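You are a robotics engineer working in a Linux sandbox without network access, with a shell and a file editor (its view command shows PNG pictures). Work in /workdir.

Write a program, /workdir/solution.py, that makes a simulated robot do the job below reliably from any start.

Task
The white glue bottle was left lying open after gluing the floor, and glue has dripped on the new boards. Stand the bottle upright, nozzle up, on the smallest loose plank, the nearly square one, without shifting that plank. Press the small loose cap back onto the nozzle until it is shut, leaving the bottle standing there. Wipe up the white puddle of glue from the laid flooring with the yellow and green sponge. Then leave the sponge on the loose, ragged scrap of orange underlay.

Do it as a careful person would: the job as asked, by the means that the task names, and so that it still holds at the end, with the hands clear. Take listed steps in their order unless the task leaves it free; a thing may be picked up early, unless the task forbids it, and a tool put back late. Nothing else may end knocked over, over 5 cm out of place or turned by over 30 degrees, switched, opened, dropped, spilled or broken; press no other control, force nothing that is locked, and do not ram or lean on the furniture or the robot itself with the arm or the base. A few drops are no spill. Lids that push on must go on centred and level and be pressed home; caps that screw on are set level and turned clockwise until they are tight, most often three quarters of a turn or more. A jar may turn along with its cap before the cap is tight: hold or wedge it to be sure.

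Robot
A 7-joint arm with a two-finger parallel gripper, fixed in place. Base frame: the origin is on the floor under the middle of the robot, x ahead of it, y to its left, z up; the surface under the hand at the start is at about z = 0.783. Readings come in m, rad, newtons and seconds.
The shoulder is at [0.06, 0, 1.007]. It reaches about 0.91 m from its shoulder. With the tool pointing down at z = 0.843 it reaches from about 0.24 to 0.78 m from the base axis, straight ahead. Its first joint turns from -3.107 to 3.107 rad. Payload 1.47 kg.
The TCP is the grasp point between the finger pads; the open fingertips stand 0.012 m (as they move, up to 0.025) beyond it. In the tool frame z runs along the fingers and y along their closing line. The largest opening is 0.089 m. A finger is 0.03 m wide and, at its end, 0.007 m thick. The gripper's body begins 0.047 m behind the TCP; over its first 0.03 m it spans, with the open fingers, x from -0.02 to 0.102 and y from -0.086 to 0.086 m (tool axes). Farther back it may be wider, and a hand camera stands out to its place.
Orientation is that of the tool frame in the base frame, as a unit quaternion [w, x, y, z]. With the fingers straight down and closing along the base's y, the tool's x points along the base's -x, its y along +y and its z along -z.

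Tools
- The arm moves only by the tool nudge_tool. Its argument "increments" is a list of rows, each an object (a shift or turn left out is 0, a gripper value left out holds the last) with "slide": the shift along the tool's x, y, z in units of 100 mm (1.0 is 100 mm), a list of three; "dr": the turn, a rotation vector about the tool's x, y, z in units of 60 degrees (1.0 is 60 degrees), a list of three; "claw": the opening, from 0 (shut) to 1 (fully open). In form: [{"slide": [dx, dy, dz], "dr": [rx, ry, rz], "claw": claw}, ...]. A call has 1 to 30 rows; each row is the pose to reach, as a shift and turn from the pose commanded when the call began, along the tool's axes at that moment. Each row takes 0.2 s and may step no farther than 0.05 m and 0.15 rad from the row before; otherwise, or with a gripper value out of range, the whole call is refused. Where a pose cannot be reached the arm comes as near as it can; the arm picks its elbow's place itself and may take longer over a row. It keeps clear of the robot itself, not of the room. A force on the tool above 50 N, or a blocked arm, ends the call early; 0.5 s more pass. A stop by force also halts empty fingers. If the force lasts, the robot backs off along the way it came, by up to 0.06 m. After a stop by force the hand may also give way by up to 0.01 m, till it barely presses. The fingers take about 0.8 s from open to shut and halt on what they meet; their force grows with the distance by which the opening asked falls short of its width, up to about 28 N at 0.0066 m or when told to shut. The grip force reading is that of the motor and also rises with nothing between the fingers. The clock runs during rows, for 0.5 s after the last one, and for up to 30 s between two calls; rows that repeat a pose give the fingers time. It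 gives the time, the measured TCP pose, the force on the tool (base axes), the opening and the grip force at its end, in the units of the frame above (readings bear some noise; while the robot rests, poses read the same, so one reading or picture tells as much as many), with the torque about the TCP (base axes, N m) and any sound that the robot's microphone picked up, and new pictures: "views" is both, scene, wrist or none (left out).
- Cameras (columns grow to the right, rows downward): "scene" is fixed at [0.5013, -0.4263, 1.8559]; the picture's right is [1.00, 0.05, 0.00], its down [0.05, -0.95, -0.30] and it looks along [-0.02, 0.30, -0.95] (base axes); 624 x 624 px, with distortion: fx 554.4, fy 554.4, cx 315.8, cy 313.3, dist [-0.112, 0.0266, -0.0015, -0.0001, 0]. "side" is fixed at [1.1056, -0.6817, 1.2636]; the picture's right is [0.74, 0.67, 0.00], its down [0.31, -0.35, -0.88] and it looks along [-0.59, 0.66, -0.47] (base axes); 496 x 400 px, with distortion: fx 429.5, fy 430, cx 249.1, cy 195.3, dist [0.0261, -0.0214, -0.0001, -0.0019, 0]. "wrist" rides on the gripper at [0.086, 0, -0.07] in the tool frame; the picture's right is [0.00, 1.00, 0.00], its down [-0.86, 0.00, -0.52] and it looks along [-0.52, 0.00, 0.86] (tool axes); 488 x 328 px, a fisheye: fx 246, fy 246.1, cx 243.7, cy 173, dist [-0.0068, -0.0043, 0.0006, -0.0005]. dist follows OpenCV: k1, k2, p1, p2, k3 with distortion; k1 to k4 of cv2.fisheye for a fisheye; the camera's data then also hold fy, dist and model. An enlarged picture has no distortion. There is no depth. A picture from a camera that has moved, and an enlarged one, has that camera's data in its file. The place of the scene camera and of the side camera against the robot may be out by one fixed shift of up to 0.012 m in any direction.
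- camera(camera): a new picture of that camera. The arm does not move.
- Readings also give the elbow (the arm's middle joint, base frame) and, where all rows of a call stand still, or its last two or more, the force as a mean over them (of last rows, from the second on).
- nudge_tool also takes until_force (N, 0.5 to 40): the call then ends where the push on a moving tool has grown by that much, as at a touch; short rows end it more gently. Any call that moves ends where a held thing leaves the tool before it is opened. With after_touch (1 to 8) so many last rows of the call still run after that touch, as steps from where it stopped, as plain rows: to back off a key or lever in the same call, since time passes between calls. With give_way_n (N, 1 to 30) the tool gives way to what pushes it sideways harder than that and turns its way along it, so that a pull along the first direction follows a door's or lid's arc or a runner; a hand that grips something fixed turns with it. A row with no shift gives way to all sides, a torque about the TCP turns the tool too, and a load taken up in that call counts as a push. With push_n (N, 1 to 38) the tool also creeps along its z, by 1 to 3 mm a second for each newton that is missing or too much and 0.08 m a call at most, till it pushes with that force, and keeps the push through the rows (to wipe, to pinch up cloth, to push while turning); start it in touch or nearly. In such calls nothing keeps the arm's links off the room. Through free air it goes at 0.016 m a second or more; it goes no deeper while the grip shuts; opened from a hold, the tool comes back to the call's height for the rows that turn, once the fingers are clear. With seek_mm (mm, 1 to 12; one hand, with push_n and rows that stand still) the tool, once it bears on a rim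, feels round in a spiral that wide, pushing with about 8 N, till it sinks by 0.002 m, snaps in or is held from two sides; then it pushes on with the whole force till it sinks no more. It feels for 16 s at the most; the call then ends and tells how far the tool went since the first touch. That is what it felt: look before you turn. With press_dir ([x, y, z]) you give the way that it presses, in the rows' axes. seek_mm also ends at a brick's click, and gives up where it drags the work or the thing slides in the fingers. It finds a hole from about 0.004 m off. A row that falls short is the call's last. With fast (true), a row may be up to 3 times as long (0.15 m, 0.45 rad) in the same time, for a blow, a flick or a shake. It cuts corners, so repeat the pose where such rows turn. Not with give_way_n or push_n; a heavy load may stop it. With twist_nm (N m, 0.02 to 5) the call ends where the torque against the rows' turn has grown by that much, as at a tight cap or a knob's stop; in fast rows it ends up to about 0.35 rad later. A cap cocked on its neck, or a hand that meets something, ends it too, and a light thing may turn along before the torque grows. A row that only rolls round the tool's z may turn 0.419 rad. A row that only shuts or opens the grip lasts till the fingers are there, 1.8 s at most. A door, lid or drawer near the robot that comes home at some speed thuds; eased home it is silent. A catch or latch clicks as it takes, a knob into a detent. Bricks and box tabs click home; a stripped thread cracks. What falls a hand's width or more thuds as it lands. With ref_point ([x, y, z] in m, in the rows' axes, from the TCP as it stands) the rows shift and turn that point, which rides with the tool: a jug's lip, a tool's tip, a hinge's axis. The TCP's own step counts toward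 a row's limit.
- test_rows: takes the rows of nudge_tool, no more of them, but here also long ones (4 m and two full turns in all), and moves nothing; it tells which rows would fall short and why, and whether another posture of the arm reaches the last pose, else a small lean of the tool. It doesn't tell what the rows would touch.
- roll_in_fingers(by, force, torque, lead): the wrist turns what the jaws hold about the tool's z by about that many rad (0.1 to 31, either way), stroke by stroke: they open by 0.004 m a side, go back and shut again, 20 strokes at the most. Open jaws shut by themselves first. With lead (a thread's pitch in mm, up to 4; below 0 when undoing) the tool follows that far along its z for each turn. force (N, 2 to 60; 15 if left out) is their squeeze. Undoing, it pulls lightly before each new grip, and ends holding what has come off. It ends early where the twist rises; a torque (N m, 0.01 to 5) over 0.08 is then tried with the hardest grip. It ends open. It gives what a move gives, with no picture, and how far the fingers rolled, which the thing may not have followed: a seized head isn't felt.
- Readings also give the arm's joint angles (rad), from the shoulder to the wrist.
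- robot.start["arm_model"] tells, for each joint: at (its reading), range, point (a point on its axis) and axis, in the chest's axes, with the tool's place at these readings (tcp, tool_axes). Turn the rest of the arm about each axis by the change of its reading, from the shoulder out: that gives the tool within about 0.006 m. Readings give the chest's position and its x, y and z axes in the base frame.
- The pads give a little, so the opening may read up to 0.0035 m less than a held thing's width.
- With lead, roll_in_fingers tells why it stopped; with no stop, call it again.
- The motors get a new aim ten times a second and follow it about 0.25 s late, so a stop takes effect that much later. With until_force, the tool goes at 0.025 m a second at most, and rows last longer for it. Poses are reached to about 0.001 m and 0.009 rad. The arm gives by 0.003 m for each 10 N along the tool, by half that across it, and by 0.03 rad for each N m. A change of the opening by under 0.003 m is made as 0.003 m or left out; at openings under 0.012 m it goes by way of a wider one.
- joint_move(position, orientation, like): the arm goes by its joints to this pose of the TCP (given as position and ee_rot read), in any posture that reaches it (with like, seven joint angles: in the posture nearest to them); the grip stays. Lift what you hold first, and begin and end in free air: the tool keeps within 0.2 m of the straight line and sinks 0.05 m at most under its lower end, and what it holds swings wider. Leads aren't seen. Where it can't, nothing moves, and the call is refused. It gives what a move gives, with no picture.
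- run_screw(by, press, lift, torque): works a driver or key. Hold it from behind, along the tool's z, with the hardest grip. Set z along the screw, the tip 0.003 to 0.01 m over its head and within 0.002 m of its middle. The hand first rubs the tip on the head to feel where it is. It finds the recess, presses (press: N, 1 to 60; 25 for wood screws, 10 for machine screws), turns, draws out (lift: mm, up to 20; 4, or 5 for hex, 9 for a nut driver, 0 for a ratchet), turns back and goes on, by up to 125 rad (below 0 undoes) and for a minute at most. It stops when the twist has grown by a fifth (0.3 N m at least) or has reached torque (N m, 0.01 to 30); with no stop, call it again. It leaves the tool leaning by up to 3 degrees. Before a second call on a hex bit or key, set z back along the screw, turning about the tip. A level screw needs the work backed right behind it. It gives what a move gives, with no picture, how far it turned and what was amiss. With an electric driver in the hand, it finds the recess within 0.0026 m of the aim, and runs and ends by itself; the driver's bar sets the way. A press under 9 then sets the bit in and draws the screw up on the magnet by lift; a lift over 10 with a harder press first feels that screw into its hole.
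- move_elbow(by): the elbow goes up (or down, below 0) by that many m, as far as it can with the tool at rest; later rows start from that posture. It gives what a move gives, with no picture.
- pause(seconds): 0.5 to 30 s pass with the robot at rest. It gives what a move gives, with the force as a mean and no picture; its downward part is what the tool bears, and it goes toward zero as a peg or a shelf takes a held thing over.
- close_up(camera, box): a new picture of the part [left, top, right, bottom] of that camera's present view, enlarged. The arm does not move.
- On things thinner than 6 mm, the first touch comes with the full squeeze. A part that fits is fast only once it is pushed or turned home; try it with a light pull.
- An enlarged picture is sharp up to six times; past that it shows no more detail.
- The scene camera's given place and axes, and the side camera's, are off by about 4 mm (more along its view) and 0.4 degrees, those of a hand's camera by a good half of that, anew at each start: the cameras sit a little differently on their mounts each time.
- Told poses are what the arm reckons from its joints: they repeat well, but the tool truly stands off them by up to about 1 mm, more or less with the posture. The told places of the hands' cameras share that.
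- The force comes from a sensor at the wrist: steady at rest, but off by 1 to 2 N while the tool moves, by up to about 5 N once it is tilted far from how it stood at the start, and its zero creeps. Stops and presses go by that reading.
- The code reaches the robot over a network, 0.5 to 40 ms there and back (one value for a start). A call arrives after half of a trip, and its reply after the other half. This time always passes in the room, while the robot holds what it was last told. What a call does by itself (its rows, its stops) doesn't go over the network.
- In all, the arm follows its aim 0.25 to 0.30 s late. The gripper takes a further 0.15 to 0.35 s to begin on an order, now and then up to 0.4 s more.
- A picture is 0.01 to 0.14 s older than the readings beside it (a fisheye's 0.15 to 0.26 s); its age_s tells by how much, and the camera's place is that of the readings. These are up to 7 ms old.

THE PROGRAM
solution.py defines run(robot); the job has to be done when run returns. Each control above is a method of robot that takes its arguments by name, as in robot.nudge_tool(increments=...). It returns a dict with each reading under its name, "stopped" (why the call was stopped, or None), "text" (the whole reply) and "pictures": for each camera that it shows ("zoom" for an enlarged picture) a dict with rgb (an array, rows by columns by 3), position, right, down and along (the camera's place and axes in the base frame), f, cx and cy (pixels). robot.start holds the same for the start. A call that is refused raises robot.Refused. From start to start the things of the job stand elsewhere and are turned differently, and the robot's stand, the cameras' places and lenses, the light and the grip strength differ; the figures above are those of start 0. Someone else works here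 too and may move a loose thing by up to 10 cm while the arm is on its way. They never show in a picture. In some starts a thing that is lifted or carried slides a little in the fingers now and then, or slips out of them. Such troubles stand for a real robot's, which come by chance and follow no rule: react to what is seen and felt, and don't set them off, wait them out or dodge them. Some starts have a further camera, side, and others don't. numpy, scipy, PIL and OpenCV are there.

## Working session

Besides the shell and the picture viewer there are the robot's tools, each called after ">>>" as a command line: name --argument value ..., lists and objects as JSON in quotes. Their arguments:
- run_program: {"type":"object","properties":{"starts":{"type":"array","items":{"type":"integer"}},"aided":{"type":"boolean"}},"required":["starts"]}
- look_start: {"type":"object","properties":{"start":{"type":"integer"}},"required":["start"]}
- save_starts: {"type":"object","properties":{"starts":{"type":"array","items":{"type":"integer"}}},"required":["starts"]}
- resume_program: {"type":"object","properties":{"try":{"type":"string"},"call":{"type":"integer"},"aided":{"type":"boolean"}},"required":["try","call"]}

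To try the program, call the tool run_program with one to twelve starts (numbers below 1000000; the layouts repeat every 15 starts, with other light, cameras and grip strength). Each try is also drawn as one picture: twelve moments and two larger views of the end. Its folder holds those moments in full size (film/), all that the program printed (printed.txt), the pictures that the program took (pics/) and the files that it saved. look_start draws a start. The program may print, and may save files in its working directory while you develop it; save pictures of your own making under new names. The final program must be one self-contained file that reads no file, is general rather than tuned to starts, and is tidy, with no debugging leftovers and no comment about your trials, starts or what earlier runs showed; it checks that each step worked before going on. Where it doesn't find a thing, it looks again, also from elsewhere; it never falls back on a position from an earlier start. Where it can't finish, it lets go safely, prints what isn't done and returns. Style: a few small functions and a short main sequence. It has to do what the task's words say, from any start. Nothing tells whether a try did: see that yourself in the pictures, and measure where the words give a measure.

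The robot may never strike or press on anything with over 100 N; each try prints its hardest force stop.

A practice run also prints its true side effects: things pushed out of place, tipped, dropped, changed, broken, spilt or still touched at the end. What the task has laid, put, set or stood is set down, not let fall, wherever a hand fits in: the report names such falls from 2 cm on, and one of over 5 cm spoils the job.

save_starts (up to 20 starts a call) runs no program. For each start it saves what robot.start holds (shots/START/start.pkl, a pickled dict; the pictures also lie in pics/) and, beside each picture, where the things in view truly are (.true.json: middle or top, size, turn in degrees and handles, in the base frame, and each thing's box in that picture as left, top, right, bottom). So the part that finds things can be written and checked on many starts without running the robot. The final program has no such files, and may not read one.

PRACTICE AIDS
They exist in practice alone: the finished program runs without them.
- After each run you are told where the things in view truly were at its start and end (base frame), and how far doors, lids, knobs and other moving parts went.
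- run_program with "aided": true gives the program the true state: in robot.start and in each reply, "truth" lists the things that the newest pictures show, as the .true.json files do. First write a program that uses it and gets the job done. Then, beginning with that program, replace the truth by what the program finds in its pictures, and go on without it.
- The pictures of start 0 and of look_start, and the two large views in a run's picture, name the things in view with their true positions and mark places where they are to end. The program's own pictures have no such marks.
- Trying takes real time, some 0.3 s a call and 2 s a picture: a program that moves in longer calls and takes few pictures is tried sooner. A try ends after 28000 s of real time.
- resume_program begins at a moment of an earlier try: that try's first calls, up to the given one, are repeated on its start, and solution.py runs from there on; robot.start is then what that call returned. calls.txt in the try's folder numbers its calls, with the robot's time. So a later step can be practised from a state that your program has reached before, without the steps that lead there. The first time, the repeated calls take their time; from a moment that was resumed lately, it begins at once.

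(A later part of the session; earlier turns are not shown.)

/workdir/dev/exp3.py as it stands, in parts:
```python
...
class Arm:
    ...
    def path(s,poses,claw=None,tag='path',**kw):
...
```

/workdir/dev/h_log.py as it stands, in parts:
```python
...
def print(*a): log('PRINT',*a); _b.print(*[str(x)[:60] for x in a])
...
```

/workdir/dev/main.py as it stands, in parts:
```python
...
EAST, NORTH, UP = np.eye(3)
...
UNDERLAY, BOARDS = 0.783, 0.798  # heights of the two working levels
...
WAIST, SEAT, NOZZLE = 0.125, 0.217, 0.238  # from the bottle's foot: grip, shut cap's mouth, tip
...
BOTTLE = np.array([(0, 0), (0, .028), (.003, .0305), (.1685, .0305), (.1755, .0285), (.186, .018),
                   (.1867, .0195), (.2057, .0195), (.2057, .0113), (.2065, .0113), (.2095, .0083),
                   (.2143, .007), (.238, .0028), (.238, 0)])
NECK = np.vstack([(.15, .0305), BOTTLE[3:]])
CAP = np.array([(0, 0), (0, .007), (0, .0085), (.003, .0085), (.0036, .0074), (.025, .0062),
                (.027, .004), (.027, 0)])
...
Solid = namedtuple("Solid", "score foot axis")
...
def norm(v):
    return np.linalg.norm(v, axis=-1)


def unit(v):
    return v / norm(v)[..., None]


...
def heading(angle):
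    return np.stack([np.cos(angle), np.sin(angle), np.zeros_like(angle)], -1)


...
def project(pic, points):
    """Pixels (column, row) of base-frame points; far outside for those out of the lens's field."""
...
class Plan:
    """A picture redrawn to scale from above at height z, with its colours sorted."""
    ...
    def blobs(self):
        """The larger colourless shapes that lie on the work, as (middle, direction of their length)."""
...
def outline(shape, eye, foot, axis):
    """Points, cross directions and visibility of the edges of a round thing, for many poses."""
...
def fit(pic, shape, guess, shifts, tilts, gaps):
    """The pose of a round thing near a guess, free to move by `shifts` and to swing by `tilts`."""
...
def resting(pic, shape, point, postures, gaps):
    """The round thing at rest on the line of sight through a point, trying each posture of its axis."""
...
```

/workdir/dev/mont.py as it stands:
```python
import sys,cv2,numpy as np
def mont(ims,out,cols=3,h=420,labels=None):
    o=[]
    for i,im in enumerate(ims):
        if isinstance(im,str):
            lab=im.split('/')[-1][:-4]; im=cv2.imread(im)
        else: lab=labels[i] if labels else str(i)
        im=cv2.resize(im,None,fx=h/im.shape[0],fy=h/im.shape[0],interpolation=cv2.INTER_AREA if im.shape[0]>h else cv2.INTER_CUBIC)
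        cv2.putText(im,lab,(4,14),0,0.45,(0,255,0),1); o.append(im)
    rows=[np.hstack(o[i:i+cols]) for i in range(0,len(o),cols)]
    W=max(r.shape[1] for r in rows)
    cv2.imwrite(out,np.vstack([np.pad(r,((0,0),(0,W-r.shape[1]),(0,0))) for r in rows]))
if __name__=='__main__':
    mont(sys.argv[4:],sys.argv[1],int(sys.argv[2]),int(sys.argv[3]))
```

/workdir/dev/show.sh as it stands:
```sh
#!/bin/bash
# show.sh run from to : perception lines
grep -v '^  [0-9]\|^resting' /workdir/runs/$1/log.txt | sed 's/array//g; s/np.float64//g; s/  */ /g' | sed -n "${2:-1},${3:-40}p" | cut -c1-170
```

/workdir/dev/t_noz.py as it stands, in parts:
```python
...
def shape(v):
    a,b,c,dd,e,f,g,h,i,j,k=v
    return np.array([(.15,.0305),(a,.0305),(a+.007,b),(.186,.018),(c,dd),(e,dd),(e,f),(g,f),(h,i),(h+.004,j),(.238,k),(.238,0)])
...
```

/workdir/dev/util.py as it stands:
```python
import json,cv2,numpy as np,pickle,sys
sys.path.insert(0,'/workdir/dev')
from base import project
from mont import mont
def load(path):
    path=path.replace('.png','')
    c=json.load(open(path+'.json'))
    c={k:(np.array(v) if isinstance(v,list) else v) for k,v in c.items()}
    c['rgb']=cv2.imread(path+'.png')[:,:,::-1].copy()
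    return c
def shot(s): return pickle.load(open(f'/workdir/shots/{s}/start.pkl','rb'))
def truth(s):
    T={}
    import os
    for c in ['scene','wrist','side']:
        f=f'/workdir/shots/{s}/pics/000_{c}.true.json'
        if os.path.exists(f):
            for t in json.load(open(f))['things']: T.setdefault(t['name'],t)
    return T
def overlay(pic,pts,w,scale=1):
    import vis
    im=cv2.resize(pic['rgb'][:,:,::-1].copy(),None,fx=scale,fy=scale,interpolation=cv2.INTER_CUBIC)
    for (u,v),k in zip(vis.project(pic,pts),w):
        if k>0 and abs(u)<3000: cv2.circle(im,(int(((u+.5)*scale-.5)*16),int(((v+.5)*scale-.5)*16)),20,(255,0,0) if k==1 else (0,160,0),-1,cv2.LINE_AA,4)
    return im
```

```bash
cd /workdir; cat > dev/t_blob.py <<'E'
import sys,time,glob; sys.path.insert(0,'/workdir/dev')
from util import load,shot,truth,overlay,mont
exec(open('/workdir/dev/main.py').read())
f=sorted(glob.glob('/workdir/runs/008_start22/pics/*_scene.png'))
ims=[]
for pic in [shot(50)['pictures']['scene'],load(f[-1])]:
    p=Plan(pic,BOARDS+.03)
    rgb=cv2.remap(pic['rgb'],project(pic,p.points),None,cv2.INTER_LINEAR)[:,:,::-1]
    o=ndimage.binary_opening(p.drab, iterations=int(0.014 / p.cell))
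    m=np.dstack([p.drab*120+o*130,p.pale*200,p.orange*150]).astype(np.uint8)
    ims+= [rgb[::-1],m[::-1]]
    print([a[0].round(2) for a in p.blobs()])
cv2.imwrite('/workdir/pics/blob.png',np.hstack(ims))
E
python dev/t_blob.py
```

```text
[array([0.71, 0.31, 0.83]), array([0.54, 0.32, 0.83]), array([0.89, 0.35, 0.83])]
[array([0.99, 0.06, 0.83])]
```

View /workdir/pics/blob.png

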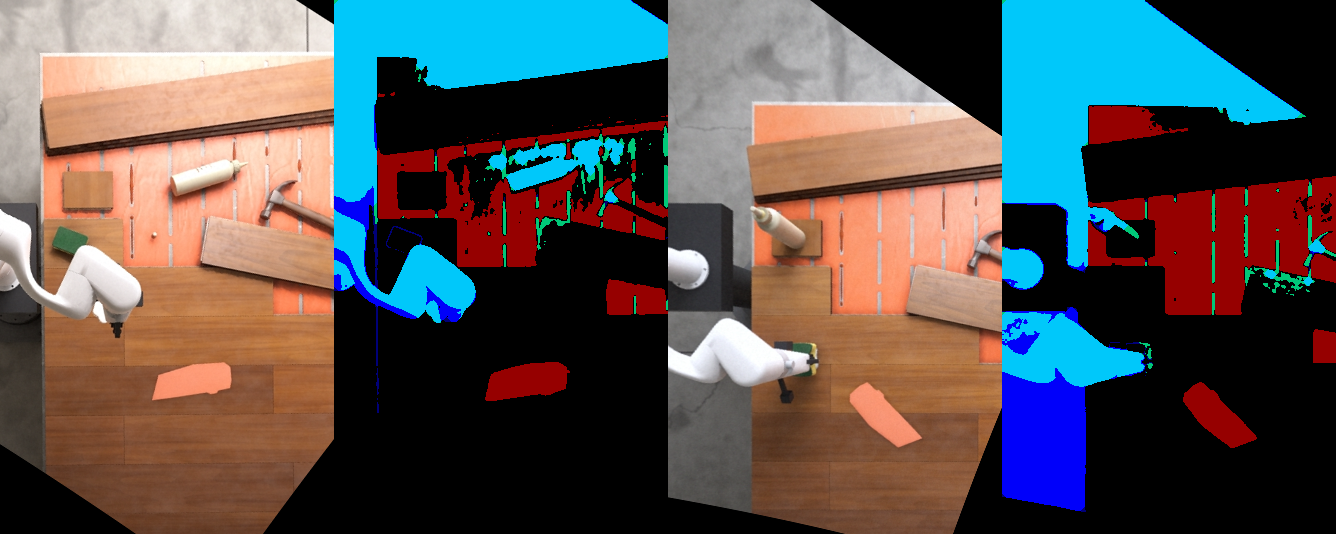

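```bash
cd /workdir; cat dev/t_cap.py dev/t_noz.py; ls runs; ls runs/013_start9/pics | head -80 | tr '\n' ' '; dev/show.sh 013_start9 1 60
```

```text
import sys,time,glob,json; sys.path.insert(0,'/workdir/dev')
from util import load,shot,truth,overlay,mont
exec(open('/workdir/dev/p1_geometry.py').read()+open('/workdir/dev/p2_vision.py').read())
np.set_printoptions(precision=4,suppress=True,linewidth=200)
ims=[]
for s in [15,16,17,18,19,20,21,25]:
    f=sorted(glob.glob(f'/workdir/runs/011_start{s}/pics/*_zoom.png'))
    L=[json.loads(l[4:]) for l in open(f'/workdir/runs/011_start{s}/log.txt') if l.startswith('PIC')]
    L=[t for k,t in L if k==['zoom']]
    for i in [1,2,4,5]:
        pic=load(f[i]); t=L[i]['nozzle cap']; c=np.array(t['centre']); t0=time.time()
        post=[(UP,UNDERLAY+.0135),(-UP,UNDERLAY+.0135)]+[(unit(heading(a)-0.085*UP),UNDERLAY+.0073) for a in np.arange(8)*np.pi/4]
        sp=Plan(pic,0.8,c[:2],0.04,0.001).specks(1)
        c0=sp[0] if len(sp) else c
        r=resting(pic,CAP,c0,post,[0.002,0.001,0.0004])
        print(s,i,len(sp),(c0-c)*1000,f'{r.score:.2f}',(r.foot+.0135*r.axis-c)*1000,r.axis.round(2),t['tilt'],f'{time.time()-t0:.1f}')
        p,_,v=outline(CAP,pic['position'],r.foot[None],r.axis[None]); im=overlay(pic,p[0],v[0]); 
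        u,w=project(pic,r.foot+.0135*r.axis).astype(int); h=int(pic['f']*0.02/norm(c-pic['position']))
        ims.append(im[max(0,w-h):w+h,max(0,u-h):u+h])
mont(ims,'/workdir/pics/m.png',8,200)
import sys,re; sys.path.insert(0,'/workdir/dev')
from t_mount import *
np.set_printoptions(precision=1,suppress=True,linewidth=200)
data=[]
for d in sorted(glob.glob('/workdir/runs/008_*')):
    f=sorted(glob.glob(d+'/pics/*_zoom.png'))
    if len(f)<4: continue
    w=load(d+'/pics/000_wrist.png'); e=mount_error(w,*toolpose(w))[1]
    z=load(f[2]); wn=[g for g in sorted(glob.glob(d+'/pics/*_wrist.png')) if g<f[2]][-1]
    p,R=toolpose(load(wn)); z['position']=z['position']+R@e
    data.append((z,at(p,BOARDS),R))
def shape(v):
    a,b,c,dd,e,f,g,h,i,j,k=v
    return np.array([(.15,.0305),(a,.0305),(a+.007,b),(.186,.018),(c,dd),(e,dd),(e,f),(g,f),(h,i),(h+.004,j),(.238,k),(.238,0)])
v=np.array([.168,.0275,.1865,.0195,.2055,.0112,.207,.2095,.0085,.0068,.0026])
def scores(sh,feet,gap):
    out=[]
    for (z,_,_),foot,image in zip(data,feet,images):
        p,a,vis=outline(sh,z['position'],foot[None],UP[None])
        ch=norm(np.subtract(*(cv2.remap(image,project(z,p+s*gap*a),None,cv2.INTER_LINEAR) for s in (1,-1))))
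        out.append(((ch/(ch+25))*vis).sum()/vis.sum())
    return np.mean(out)
for gap in [0.0008,0.0005,0.0003,0.0003]:
    images=[cv2.GaussianBlur(z['rgb'],(0,0),0.6*gap/(0.16/z['f'])).astype(np.float32) for z,_,_ in data]
    rs=[fit(z,shape(v),Solid(0,foot,UP),0.003*np.eye(3)[:2],[],[.002,.001,gap]) for z,foot,R in data]
    feet=[r.foot for r in rs]
    print(np.round([r.score*100 for r in rs]),np.mean([R.T@(r.foot-foot)*1000 for r,(z,foot,R) in zip(rs,data)],0),np.std([R.T@(r.foot-foot)*1000 for r,(z,foot,R) in zip(rs,data)],0))
    for it in range(2):
      for i in range(len(v)):
        c=[v+np.eye(len(v))[i]*d for d in np.linspace(-gap,gap,7)]
        c=[x for x in c if np.all(np.diff(shape(x)[:,0])>=0)]
        v=c[np.argmax([scores(shape(x),feet,gap) for x in c])]
    print(v*1000)
ims=[]
for (z,_,_),foot in list(zip(data,feet))[:2]:
    p,_,vis=outline(shape(v),z['position'],foot[None],UP[None]); ims.append(overlay(z,p[0],vis[0],2.5)[:800,150:1050])
mont(ims,'/workdir/pics/m.png',2,700)
002_start0
003_start0
004_start0
005_start0
006_start1
006_start14
006_start2
006_start6
006_start7
006_start9
007_start10
007_start2
007_start3
007_start4
007_start5
007_start6
007_start7
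007_start8
008_start11
008_start12
008_start13
008_start14
008_start15
008_start16
008_start17
008_start18
008_start19
008_start20
008_start21
008_start22
011_start15
011_start16
011_start17
011_start18
011_start19
011_start20
011_start21
011_start22
011_start23
011_start24
011_start25
011_start26
012_start0
012_start9
013_start0
013_start9
000_scene.json 000_scene.png 000_side.json 000_side.png 000_wrist.json 000_wrist.png 006_scene.json 006_scene.png 007_scene.json 007_scene.png 008_scene.json 008_scene.png 009_zoom.json 009_zoom.png 010_zoom.json 010_zoom.png 017_wrist.json 017_wrist.png 023_wrist.json 023_wrist.png 024_zoom.json 024_zoom.png 025_zoom.json 025_zoom.png 026_zoom.json 026_zoom.png 028_zoom.json 028_zoom.png 029_zoom.json 029_zoom.png 031_zoom.json 031_zoom.png 032_zoom.json 032_zoom.png 034_zoom.json 034_zoom.png 042_wrist.json 042_wrist.png 058_scene.json 058_scene.png 059_scene.json 059_scene.png 060_zoom.json 060_zoom.png 061_zoom.json 061_zoom.png 068_wrist.json 068_wrist.png 073_wrist.json 073_wrist.png 081_wrist.json 081_wrist.png 088_scene.json 088_scene.png 099_scene.json 099_scene.png 100_scene.json 100_scene.png 101_zoom.json 101_zoom.png 102_zoom.json 102_zoom.png 108_wrist.json 108_wrist.png 109_zoom.json 109_zoom.png 110_wrist.json 110_wrist.png 111_zoom.json 111_zoom.png 117_scene.json 117_scene.png 118_zoom.json 118_zoom.png 119_zoom.json 119_zoom.png 120_zoom.json 120_zoom.png 121_zoom.json 121_zoom.png puddle_in [4s] (1.0, ([0.4209, 0.01 , 0.798 ]), (-1.3403868867368718)) 
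plank_in [6s] (0.96, ([0.3776, 0.3748, 0.798 ]), (0.0)) err [ -0.4 -12.2 8. ] tilt 0
bottle_in [15s] (0.75, ([0.6327, 0.3838, 0.8135]), ([0.9556, 0.2948, 0. ])) err [-3.6 -9.1 0.5] tilt 90
bottle_near [20s] (0.64, ([0.6375, 0.393 , 0.8087]), ([0.9529, 0.3031, 0.0065])) err [ 0.9 1. -3.5] tilt 90
cap_in [59s] (0.72, ([0.5802, 0.2487, 0.783 ]), ([0., 0., 1.])) err [ 0.2 -1.3 0.5] tilt 0
free_spot [60s] (0.02, ([0.509 , 0.43 , 0.8135]), ([ 0.739 , -0.6737, 0. ])) 
bottle_near [67s] (0.65, ([0.6322, 0.392 , 0.8089]), ([0.956 , 0.2926, 0.0196])) err [-4. -1.2 -1.7] tilt 90
plank_in [77s] (0.96, ([0.3776, 0.3748, 0.798 ]), (0.0)) err [ -0.4 -12.2 8. ] tilt 0
bottle_in [84s] (0.79, ([0.5117, 0.4174, 0.8135]), ([ 0.7356, -0.6775, 0. ])) err [-2.8 -9.2 0.5] tilt 90
bottle_near [88s] (0.66, ([0.5138, 0.4279, 0.8165]), ([ 0.7377, -0.6745, -0.0275])) err [-0.4 1.7 0.3] tilt 90
plank_in [92s] (0.96, ([0.3785, 0.3895, 0.798 ]), (0.0)) err [0.5 2.5 8. ] tilt 0
bottle_near [96s] (0.63, ([0.5144, 0.427 , 0.8127]), ([ 0.735 , -0.678 , 0.0041])) err [-0.1 0.4 0.2] tilt 90
plank_in [110s] (0.92, ([0.377 , 0.3775, 0.798 ]), (0.0)) err [-1. -9.5 8. ] tilt 0
bottle_in [118s] (0.71, ([0.3776, 0.3796, 0.798 ]), ([0., 0., 1.])) err [-1.4 -9.4 0. ] tilt 0
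neck_near [122s] (0.58, ([0.3785, 0.3887, 0.798 ]), ([0., 0., 1.])) err [-0.5 -0.3 0. ] tilt 0
cap_on [123s] (0.45, ([0.3781, 0.388 , 1.0045]), ([0., 0., 1.])) err [-201.9 138. 222. ] tilt 0
cap_in [164s] (0.63, ([0.578 , 0.2409, 0.783 ]), ([0., 0., 1.])) err [-2. -9.1 0.5] tilt 0
cap_in [172s] (0.73, ([0.5779, 0.2492, 0.783 ]), ([0., 0., 1.])) err [-2.1 -0.8 0.5] tilt 0
cap_in_hand [178s] (0.54, ([-0.0073, -0.0004, 0.0441]), ([ 0.5045, -0.0392, -0.8625])) err [-2.7 0.5 -9.8] tilt 0
CONFIRM FAILS nozzle Solid(score=(0.3621800899505615), foot=([0.3727, 0.3971, 0.798 ]), axis=([0., 0., 1.]))
PRINT Looking again: the nozzle is not where it was seen
plank_in [198s] (0.92, ([0.3785, 0.3775, 0.798 ]), (0.0)) err [ 0.5 -9.5 8. ] tilt 0
bottle_in [206s] (0.71, ([0.3775, 0.3797, 0.798 ]), ([0., 0., 1.])) err [-1.5 -9.3 0. ] tilt 0
neck_near [210s] (0.6, ([0.3784, 0.3887, 0.798 ]), ([0., 0., 1.])) err [-0.6 -0.3 0. ] tilt 0
cap_on [211s] (0.45, ([0.3778, 0.3882, 1.0045]), ([0., 0., 1.])) err [-202.2 138.2 222. ] tilt 0
cap_in [254s] (0.62, ([0.578 , 0.2413, 0.783 ]), ([0., 0., 1.])) err [-2. -8.7 0.5] tilt 0
cap_in [261s] (0.71, ([0.5781, 0.2498, 0.783 ]), ([0., 0., 1.])) err [-1.9 -0.2 0.5] tilt 0
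cap_in_hand [268s] (0.52, ([-0.006 , 0.0002, 0.041 ]), ([ 0.4584, -0.0842, -0.8847])) err [-2.1 0.6 -8.2] tilt 1
CONFIRM FAILS nozzle Solid(score=(0.36076981680733816), foot=([0.3863, 0.3933, 0.798 ]), axis=([0., 0., 1.]))
PRINT Looking again: the nozzle is not where it was seen
plank_in [291s] (0.91, ([0.3776, 0.3772, 0.798 ]), (0.0)) err [-0.4 -9.8 8. ] tilt 0
bottle_in [299s] (0.71, ([0.3777, 0.3796, 0.798 ]), ([0., 0., 1.])) err [-1.3 -9.4 0. ] tilt 0
neck_near [303s] (0.6, ([0.3785, 0.3887, 0.798 ]), ([0., 0., 1.])) err [-0.5 -0.3 0. ] tilt 0
cap_on [304s] (0.45, ([0.378 , 0.3882, 1.0046]), ([0., 0., 1.])) err [-202. 138.2 222.1] tilt 0
cap_in [341s] (0.62, ([0.5783, 0.2413, 0.783 ]), ([0., 0., 1.])) err [-1.7 -8.7 0.5] tilt 0
cap_in [347s] (0.73, ([0.5786, 0.2496, 0.783 ]), ([0., 0., 1.])) err [-1.4 -0.4 0.5] tilt 0
cap_in_hand [353s] (0.52, ([-0.0086, -0.0003, 0.0456]), ([ 0.6355, -0.0164, -0.7719])) err [ -1.9 -0.1 -13.7] tilt 0
CONFIRM FAILS nozzle Solid(score=(0.3466076135635376), foot=([0.3788, 0.3967, 0.798 ]), axis=([0., 0., 1.]))
PRINT Looking again: the nozzle is not where it was seen
plank_in [373s] (0.92, ([0.3785, 0.3775, 0.798 ]), (0.0)) err [ 0.5 -9.5 8. ] tilt 0
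bottle_in [380s] (0.71, ([0.3777, 0.3796, 0.798 ]), ([0., 0., 1.])) err [-1.3 -9.4 0. ] tilt 0
neck_near [383s] (0.59, ([0.3784, 0.3888, 0.798 ]), ([0., 0., 1.])) err [-0.6 -0.2 0. ] tilt 0
cap_on [384s] (0.47, ([0.3778, 0.3882, 1.0046]), ([0., 0., 1.])) err [-202.2 138.2 222.1] tilt 0
cap_in [422s] (0.62, ([0.5784, 0.2414, 0.783 ]), ([0., 0., 1.])) err [-1.6 -8.6 0.5] tilt 0
cap_in [429s] (0.72, ([0.5785, 0.2498, 0.783 ]), ([0., 0., 1.])) err [-1.5 -0.2 0.5] tilt 0
cap_in_hand [435s] (0.53, ([-0.0087, 0. , 0.0473]), ([ 0.6133, -0.0096, -0.7898])) err [ -1.9 -0.1 -14.1] tilt 1
CONFIRM FAILS nozzle Solid(score=(0.35131862163543703), foot=([0.3845, 0.3916, 0.798 ]), axis=([0., 0., 1.]))
PRINT Looking again: the nozzle is not where it was seen
plank_in [457s] (0.92, ([0.377 , 0.3775, 0.798 ]), (0.0)) err [-1. -9.5 8. ] tilt 0
bottle_in [464s] (0.71, ([0.3777, 0.3796, 0.798 ]), ([0., 0., 1.])) err [-1.3 -9.4 0. ] tilt 0
neck_near [468s] (0.62, ([0.3784, 0.3887, 0.798 ]), ([0., 0., 1.])) err [-0.6 -0.3 0. ] tilt 0
cap_on [469s] (0.45, ([0.3781, 0.3882, 1.005 ]), ([0., 0., 1.])) err [-201.9 137.2 222.5] tilt 0
cap_in [507s] (0.62, ([0.5781, 0.242 , 0.783 ]), ([0., 0., 1.])) err [-1.9 -9. 0.5] tilt 0
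cap_in [515s] (0.71, ([0.5784, 0.2506, 0.783 ]), ([0., 0., 1.])) err [-1.6 -0.4 0.5] tilt 0
cap_in_hand [523s] (0.53, ([-0.0083, -0.0002, 0.0473]), ([ 0.6095, -0.0105, -0.7928])) err [ -2.3 -0.3 -13.8] tilt 0
CONFIRM FAILS nozzle Solid(score=(0.3674098014831543), foot=([0.3773, 0.3967, 0.798 ]), axis=([0., 0., 1.]))
PRINT Looking again: the nozzle is not where it was seen
plank_in [548s] (0.92, ([0.3785, 0.3775, 0.798 ]), (0.0)) err [ 0.5 -9.5 8. ] tilt 0
bottle_in [556s] (0.71, ([0.3777, 0.3796, 0.798 ]), ([0., 0., 1.])) err [-1.3 -9.4 0. ] tilt 0
neck_near [559s] (0.59, ([0.3785, 0.3888, 0.798 ]), ([0., 0., 1.])) err [-0.5 -0.2 0. ] tilt 0
```

```bash
cd /workdir; dev/show.sh 013_start9 61 200 | grep -v 'plank_in\|bottle_in' | cut -c1-130 | tail -42 | head -30; python - <<'E'
import glob,json,numpy as np
for f in sorted(glob.glob('/workdir/runs/013_start9/pics/*_zoom.json'))[-14:]:
    c=json.load(open(f)); print(f[-13:],np.round(c['position'],2),round(c['f']))
E
```

```text
cap_in [784s] (0.62, ([0.5789, 0.2433, 0.783 ]), ([0., 0., 1.])) err [-2.1 -8.7 0.5] tilt 0
cap_in [791s] (0.73, ([0.5789, 0.2522, 0.783 ]), ([0., 0., 1.])) err [-2.1 0.2 0.5] tilt 0
cap_in_hand [797s] (0.53, ([-0.0088, -0.0008, 0.0463]), ([ 0.6166, -0.0037, -0.7872])) err [ -2.6 0.4 -14. ] tilt 0
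CONFIRM FAILS nozzle Solid(score=(0.35334751605987547), foot=([0.3847, 0.3883, 0.798 ]), axis=([0., 0., 1.]))
PRINT Looking again: the nozzle is not where it was seen
neck_near [831s] (0.6, ([0.3778, 0.3889, 0.798 ]), ([0., 0., 1.])) err [-1.2 -0.1 0. ] tilt 0
cap_on [832s] (0.46, ([0.3779, 0.3881, 1.0048]), ([0., 0., 1.])) err [-202.1 135.1 222.3] tilt 0
cap_in [870s] (0.63, ([0.5784, 0.2445, 0.783 ]), ([0., 0., 1.])) err [-1.6 -8.5 0.5] tilt 0
cap_in [877s] (0.71, ([0.5785, 0.253 , 0.783 ]), ([0., 0., 1.])) err [-1.5 0. 0.5] tilt 0
cap_in_hand [883s] (0.58, ([-0.0058, -0.0003, 0.0407]), ([ 0.4091, -0.0002, -0.9125])) err [-1.4 -0.2 -6.8] tilt 0
CONFIRM FAILS nozzle Solid(score=(0.4563719521106129), foot=([0.3799, 0.3904, 0.798 ]), axis=([0., 0., 1.]))
PRINT Looking again: the nozzle is not where it was seen
neck_near [913s] (0.59, ([0.3785, 0.3886, 0.798 ]), ([0., 0., 1.])) err [-0.5 -0.4 0. ] tilt 0
cap_on [914s] (0.47, ([0.3776, 0.3877, 1.0032]), ([0., 0., 1.])) err [-202.4 133.7 220.7] tilt 0
cap_in [952s] (0.62, ([0.5781, 0.2451, 0.783 ]), ([0., 0., 1.])) err [-1.9 -8.9 0.5] tilt 0
cap_in [958s] (0.71, ([0.5783, 0.2539, 0.783 ]), ([0., 0., 1.])) err [-1.7 -0.1 0.5] tilt 0
cap_in_hand [964s] (0.55, ([-0.004 , -0.0004, 0.0393]), ([ 0.3278, -0.0007, -0.9447])) err [-1.5 0.1 -5.1] tilt 1
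neck_near [968s] (0.52, ([0.3804, 0.3899, 0.798 ]), ([0., 0., 1.])) err [1.4 0.9 0. ] tilt 0
cap_in_hand [969s] (0.47, ([-0.0132, 0.0015, 0.0553]), ([ 0.5649, 0.0088, -0.8251])) err [ 0.9 0.8 -22. ] tilt 19
CONFIRM FAILS nozzle Solid(score=(0.4914906652350175), foot=([0.3785, 0.3885, 0.798 ]), axis=([0., 0., 1.]))
PRINT Looking again: the nozzle is not where it was seen
CONFIRM FAILS nozzle Solid(score=(0.4884753980134663), foot=([0.3788, 0.3883, 0.798 ]), axis=([0., 0., 1.]))
PRINT Looking again: the nozzle is not where it was seen
CONFIRM FAILS nozzle Solid(score=(0.4881221369693154), foot=([0.3783, 0.3884, 0.798 ]), axis=([0., 0., 1.]))
PRINT Looking again: the nozzle is not where it was seen
neck_near [1032s] (0.5, ([0.3784, 0.3885, 0.798 ]), ([0., 0., 1.])) err [-0.6 -1.5 0. ] tilt 0
cap_on [1033s] (0.68, ([0.3776, 0.3882, 1.013 ]), ([0., 0., 1.])) err [-1.4 -1.8 -1.5] tilt 0
sponge_in [1037s] (0.97, ([0.36 , 0.221, 0.828]), (0.7853981633974483)) err [ -1. -12. 14.] tilt None
scrap_in [1039s] (0.93, ([ 0.785 , -0.1718, 0.798 ]), (-0.41892161272132056)) err [13. -2.8 -1. ] tilt 0
scrap_in [1044s] (0.91, ([ 0.7895, -0.161 , 0.798 ]), (-0.43633231299858244)) err [17.5 8. -1. ] tilt 0
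742_zoom.json [0.54 0.21 1.98] 1955
748_zoom.json [0.43 0.45 1.2 ] 1014
757_zoom.json [0.54 0.21 1.98] 2014
758_zoom.json [0.54 0.21 1.98] 1968
764_zoom.json [0.43 0.45 1.2 ] 1016
766_zoom.json [0.43 0.45 1.2 ] 1517
844_zoom.json [0.54 0.21 1.98] 1956
850_zoom.json [0.43 0.45 1.2 ] 1007
859_zoom.json [0.54 0.21 1.98] 1955
865_zoom.json [0.43 0.45 1.2 ] 1006
874_zoom.json [0.54 0.21 1.98] 1968
880_zoom.json [0.43 0.45 1.2 ] 1007
889_zoom.json [0.54 0.21 1.98] 1968
895_zoom.json [0.43 0.45 1.2 ] 1016
```

```bash
cd /workdir; cat > dev/t_z.py <<'E'
import sys,glob,json; sys.path.insert(0,'/workdir/dev')
from util import *
d=sys.argv[1]; ims=[]
for n in sys.argv[2:]:
    f=glob.glob(f'/workdir/runs/{d}/pics/{int(n):03d}_*.png')[0]; im=cv2.imread(f); cv2.putText(im,n,(5,30),0,1,(0,0,255),2); ims.append(im)
mont(ims,'/workdir/pics/m.png',4,330)
E
python - <<'E'
import glob,json,numpy as np
for f in sorted(glob.glob('/workdir/runs/013_start9/pics/*_zoom.json')):
    c=json.load(open(f)); n=int(f[-13:-10])
    if 105<n<170 or 690<n<770:
      if c['position'][2]<1.5: print(f[-13:],np.round(c['position'],2),round(c['f']))
E
cat dev/mont.py dev/t_mount.py
```

```text
109_zoom.json [0.43 0.45 1.2 ] 1008
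111_zoom.json [0.43 0.45 1.2 ] 1517
135_zoom.json [0.66 0.28 0.96] 1077
144_zoom.json [0.65 0.28 1.2 ] 1178
149_zoom.json [0.36 0.4  1.21] 1009
693_zoom.json [0.34 0.42 1.2 ] 976
695_zoom.json [0.34 0.42 1.2 ] 1194
716_zoom.json [0.43 0.45 1.2 ] 1007
732_zoom.json [0.43 0.45 1.2 ] 1008
748_zoom.json [0.43 0.45 1.2 ] 1014
764_zoom.json [0.43 0.45 1.2 ] 1016
766_zoom.json [0.43 0.45 1.2 ] 1517
import sys,cv2,numpy as np
def mont(ims,out,cols=3,h=420,labels=None):
    o=[]
    for i,im in enumerate(ims):
        if isinstance(im,str):
            lab=im.split('/')[-1][:-4]; im=cv2.imread(im)
        else: lab=labels[i] if labels else str(i)
        im=cv2.resize(im,None,fx=h/im.shape[0],fy=h/im.shape[0],interpolation=cv2.INTER_AREA if im.shape[0]>h else cv2.INTER_CUBIC)
        cv2.putText(im,lab,(4,14),0,0.45,(0,255,0),1); o.append(im)
    rows=[np.hstack(o[i:i+cols]) for i in range(0,len(o),cols)]
    W=max(r.shape[1] for r in rows)
    cv2.imwrite(out,np.vstack([np.pad(r,((0,0),(0,W-r.shape[1]),(0,0))) for r in rows]))
if __name__=='__main__':
    mont(sys.argv[4:],sys.argv[1],int(sys.argv[2]),int(sys.argv[3]))
import sys,time,glob,json; sys.path.insert(0,'/workdir/dev')
from util import load,shot,truth,overlay,mont
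exec(open('/workdir/dev/p1_geometry.py').read()+open('/workdir/dev/p2_vision.py').read())
np.set_printoptions(precision=1,suppress=True,linewidth=200)
s0=shot(0); w0=s0['pictures']['wrist']; R0=Rotation.from_quat(np.roll(s0['ee_rot'],-1)).as_matrix()
C0=R0.T@np.column_stack([w0['right'],w0['down'],w0['along']]); off=R0.T@(w0['position']-s0['position'])
def toolpose(pic):
    R=np.column_stack([pic['right'],pic['down'],pic['along']])@np.linalg.inv(C0); return pic['position']-R@off,R
if __name__=='__main__':
  for s in [15,16,17,18,19,20,21,22,25]:
    d=f'/workdir/runs/011_start{s}/pics/'
    W=[load(f) for f in sorted(glob.glob(d+'*_wrist.png'))]
    res=[mount_error(w,*toolpose(w)) for w in W]
    E=np.array([e for _,e in res])*1000
    print(s,np.round([r[0]*100 for r in res]),'best',E[np.argmax([r[0] for r in res])],'med',np.median(E,0),'sd',E.std(0),end=' ')
    z=load(sorted(glob.glob(d+'*_zoom.png'))[2]); p,R=toolpose(W[5])
    c=np.array(truth(s)['short plank']['centre'])+[.202,-.137,.0065]; c[:2]=c[:2].round(2)
    for e in [0*E[0],E[np.argmax([r[0] for r in res])]]:
        z2=dict(z,position=z['position']+R@e/1000)
        r=fit(z2,CAP,Solid(0,at(c,UNDERLAY),UP),0.003*np.eye(3)[:2],[],[.002,.001,.0004,.0002])
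        print('| xy',R.T@(r.foot-at(c,UNDERLAY))*1000,end=' ')
    r=fit(z2,CAP,r,[0.003*unit(r.foot-z2['position']),0.0003*EAST,0.0003*NORTH],[],[.0004,.0002,.0002]); print('free',R.T@(r.foot-at(c,UNDERLAY))*1000)
```

```bash
cd /workdir; python dev/t_z.py 013_start9 109 111 135 144 149 693 764 766
```

```text
(no output)
```

View /workdir/pics/m.png

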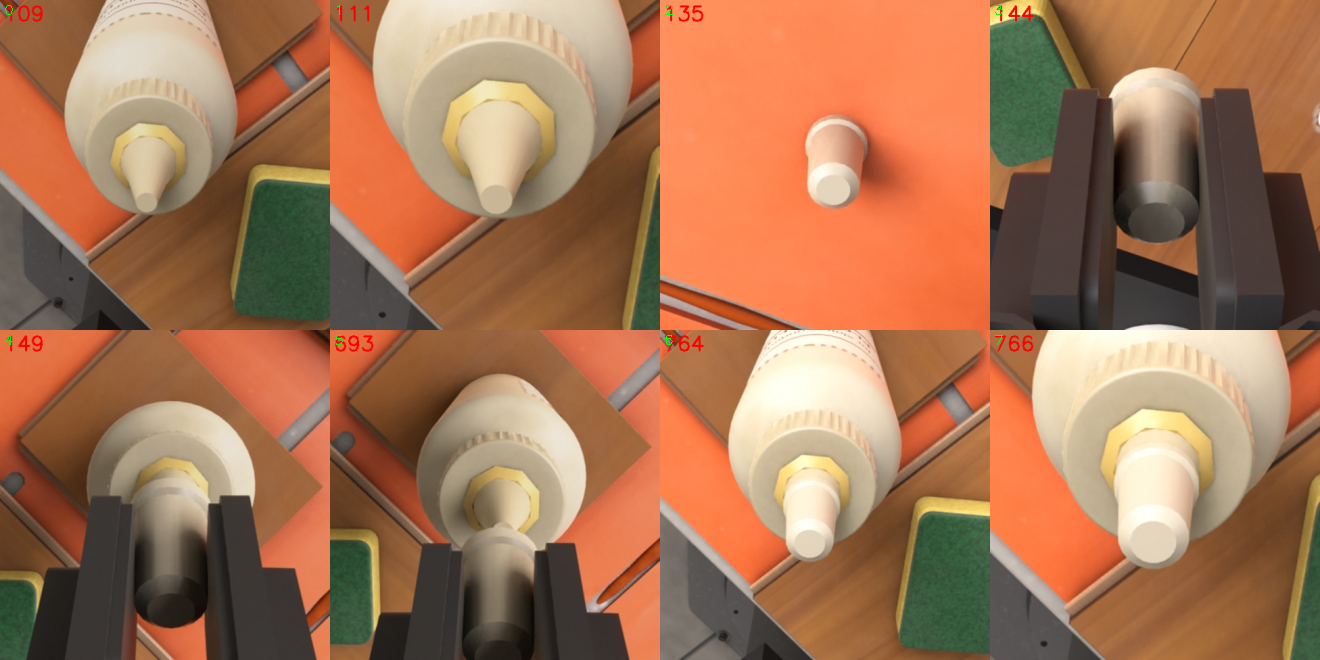

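```bash
cd /workdir; cat > dev/t_score.py <<'E'
import sys,time,glob; sys.path.insert(0,'/workdir/dev')
from util import load,shot,truth,overlay,mont
exec(open('/workdir/dev/main.py').read())
np.set_printoptions(precision=2,suppress=True,linewidth=200)
def sc(pic,shape,s,gap):
    p,a,v=outline(shape,pic['position'],s.foot[None],s.axis[None]); p,a,v=p[0],a[0],v[0]
    pixel=norm(p.mean(0)-pic['position'])/pic['f']; gap=max(gap,1.2*pixel)
    image=cv2.GaussianBlur(pic['rgb'],(0,0),0.6*gap/pixel).astype(np.float32)
    t=unit(np.cross(a,p-pic['position']))
    ch=[norm(np.subtract(*(cv2.remap(image,project(pic,(p+k*gap*d)[None]),None,cv2.INTER_LINEAR) for k in (1,-1))))[0][v] for d in (a,t)]
    c,l=ch
    return np.array([np.mean(c/(c+25)),np.mean(c/(c+25)-l/(l+25)),np.mean(c/(c+10+3*l)),np.mean(c*c/(c*c+100+16*l*l))])
def Z(d,n): return load(glob.glob(f'/workdir/runs/{d}/pics/{n:03d}_*.png')[0])
def aim(z,h):
    r=z['along']+z['right']*(z['rgb'].shape[1]/2-z['cx'])/z['f']+z['down']*(z['rgb'].shape[0]/2-z['cy'])/z['f']
    return z['position']+r*(h-z['position'][2])/r[2]
postures = [UP, -UP, *unit(heading(np.arange(8) * np.pi / 4) - 0.08 * UP)]
d='013_start9'
for n in [24,25,26,28,29,31,32,34,118,119,120,121,122,123,124,125,135]:
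    try: z=Z(d,n)
    except: continue
    r=resting(z,CAP,aim(z,BOARDS),postures,[0.002,0.001,0.0004]); print('cap',n,r.foot,sc(z,CAP,r,.0004))
for n in [9,10,60,61,101,102]:
    z=Z(d,n); p=aim(z,BOARDS+.03)
    for a in [UP,heading(np.array(.3)),-heading(np.array(.3)),heading(np.array(-.74)),-heading(np.array(-.74))]:
        r=resting(z,BOTTLE,p,[a],[0.006,0.003,0.0015]); s=sc(z,BOTTLE,r,.0015)
        if s[0]>.45: print('bot',n,r.foot,r.axis,s)
b=Solid(0,np.array([.3785,.3887,BOARDS]),UP)
for n in [109,149,693,764]:
    z=Z(d,n); r=fit(z,NECK,b,[0.004 * EAST, 0.004 * NORTH], [], [0.003, 0.001, 0.0005]); print('neck',n,r.foot*1000,sc(z,NECK,r,.0005))
for n in [111,766]:
    z=Z(d,n); r=fit(z, CAP, b._replace(foot=b.foot+SEAT*UP), [0.0005 * EAST, 0.0005 * NORTH, 0.0015 * UP], [], [0.001, 0.0004]); print('capon',n,r.foot*1000,sc(z,CAP,r,.0004))
E
python dev/t_score.py
```

```text
cap 24 [0.89 0.28 0.81] [0.5  0.23 0.43 0.43]
cap 25 [0.72 0.45 0.81] [0.36 0.1  0.27 0.21]
cap 26 [0.52 0.53 0.79] [0.39 0.1  0.32 0.28]
cap 28 [0.43 0.31 0.81] [0.46 0.22 0.42 0.43]
cap 29 [0.58 0.25 0.78] [0.71 0.46 0.64 0.72]
cap 31 [0.33 0.31 0.79] [0.43 0.16 0.35 0.31]
cap 32 [0.52 0.36 0.78] [0.39 0.02 0.22 0.11]
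cap 34 [0.52 0.21 0.81] [0.47 0.12 0.31 0.23]
cap 118 [1.01 0.4  0.81] [0.38 0.07 0.27 0.22]
cap 119 [0.51 0.52 0.79] [0.4  0.12 0.34 0.31]
cap 120 [0.51 0.34 0.78] [0.44 0.07 0.26 0.16]
cap 121 [0.58 0.24 0.78] [0.63 0.4  0.58 0.64]
cap 123 [0.42 0.32 0.81] [0.49 0.24 0.44 0.47]
cap 124 [0.81 0.54 0.81] [0.45 0.05 0.25 0.12]
cap 125 [0.82 0.42 0.83] [0.36 0.01 0.22 0.12]
cap 135 [0.58 0.25 0.78] [0.71 0.47 0.65 0.73]
bot 10 [0.76 0.41 0.8 ] [0. 0. 1.] [0.47 0.09 0.3  0.21]
bot 10 [0.63 0.38 0.81] [0.96 0.29 0.  ] [0.75 0.44 0.63 0.68]
bot 10 [0.83 0.44 0.81] [-0.95 -0.3   0.  ] [0.56 0.23 0.44 0.42]
bot 10 [0.8  0.4  0.83] [-0.85  0.53  0.  ] [0.47 0.04 0.26 0.15]
bot 61 [0.51 0.42 0.83] [ 0.74 -0.68  0.  ] [0.58 0.25 0.47 0.46]
bot 61 [0.51 0.42 0.81] [ 0.74 -0.68  0.  ] [0.79 0.45 0.64 0.66]
bot 61 [0.66 0.28 0.81] [-0.73  0.69  0.  ] [0.52 0.26 0.45 0.44]
bot 102 [0.38 0.38 0.8 ] [0. 0. 1.] [0.71 0.41 0.6  0.64]
neck 109 [380.48 390.72 798.  ] [0.58 0.38 0.55 0.58]
neck 149 [386.05 390.84 798.  ] [0.35 0.12 0.3  0.25]
neck 693 [378.64 392.28 798.  ] [0.52 0.28 0.47 0.49]
neck 764 [380.63 390.84 798.  ] [0.51 0.29 0.47 0.47]
capon 111 [ 378.62  388.4  1015.82] [ 0.25 -0.02  0.18  0.1 ]
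capon 766 [ 379.21  389.42 1010.9 ] [0.68 0.41 0.6  0.64]
```

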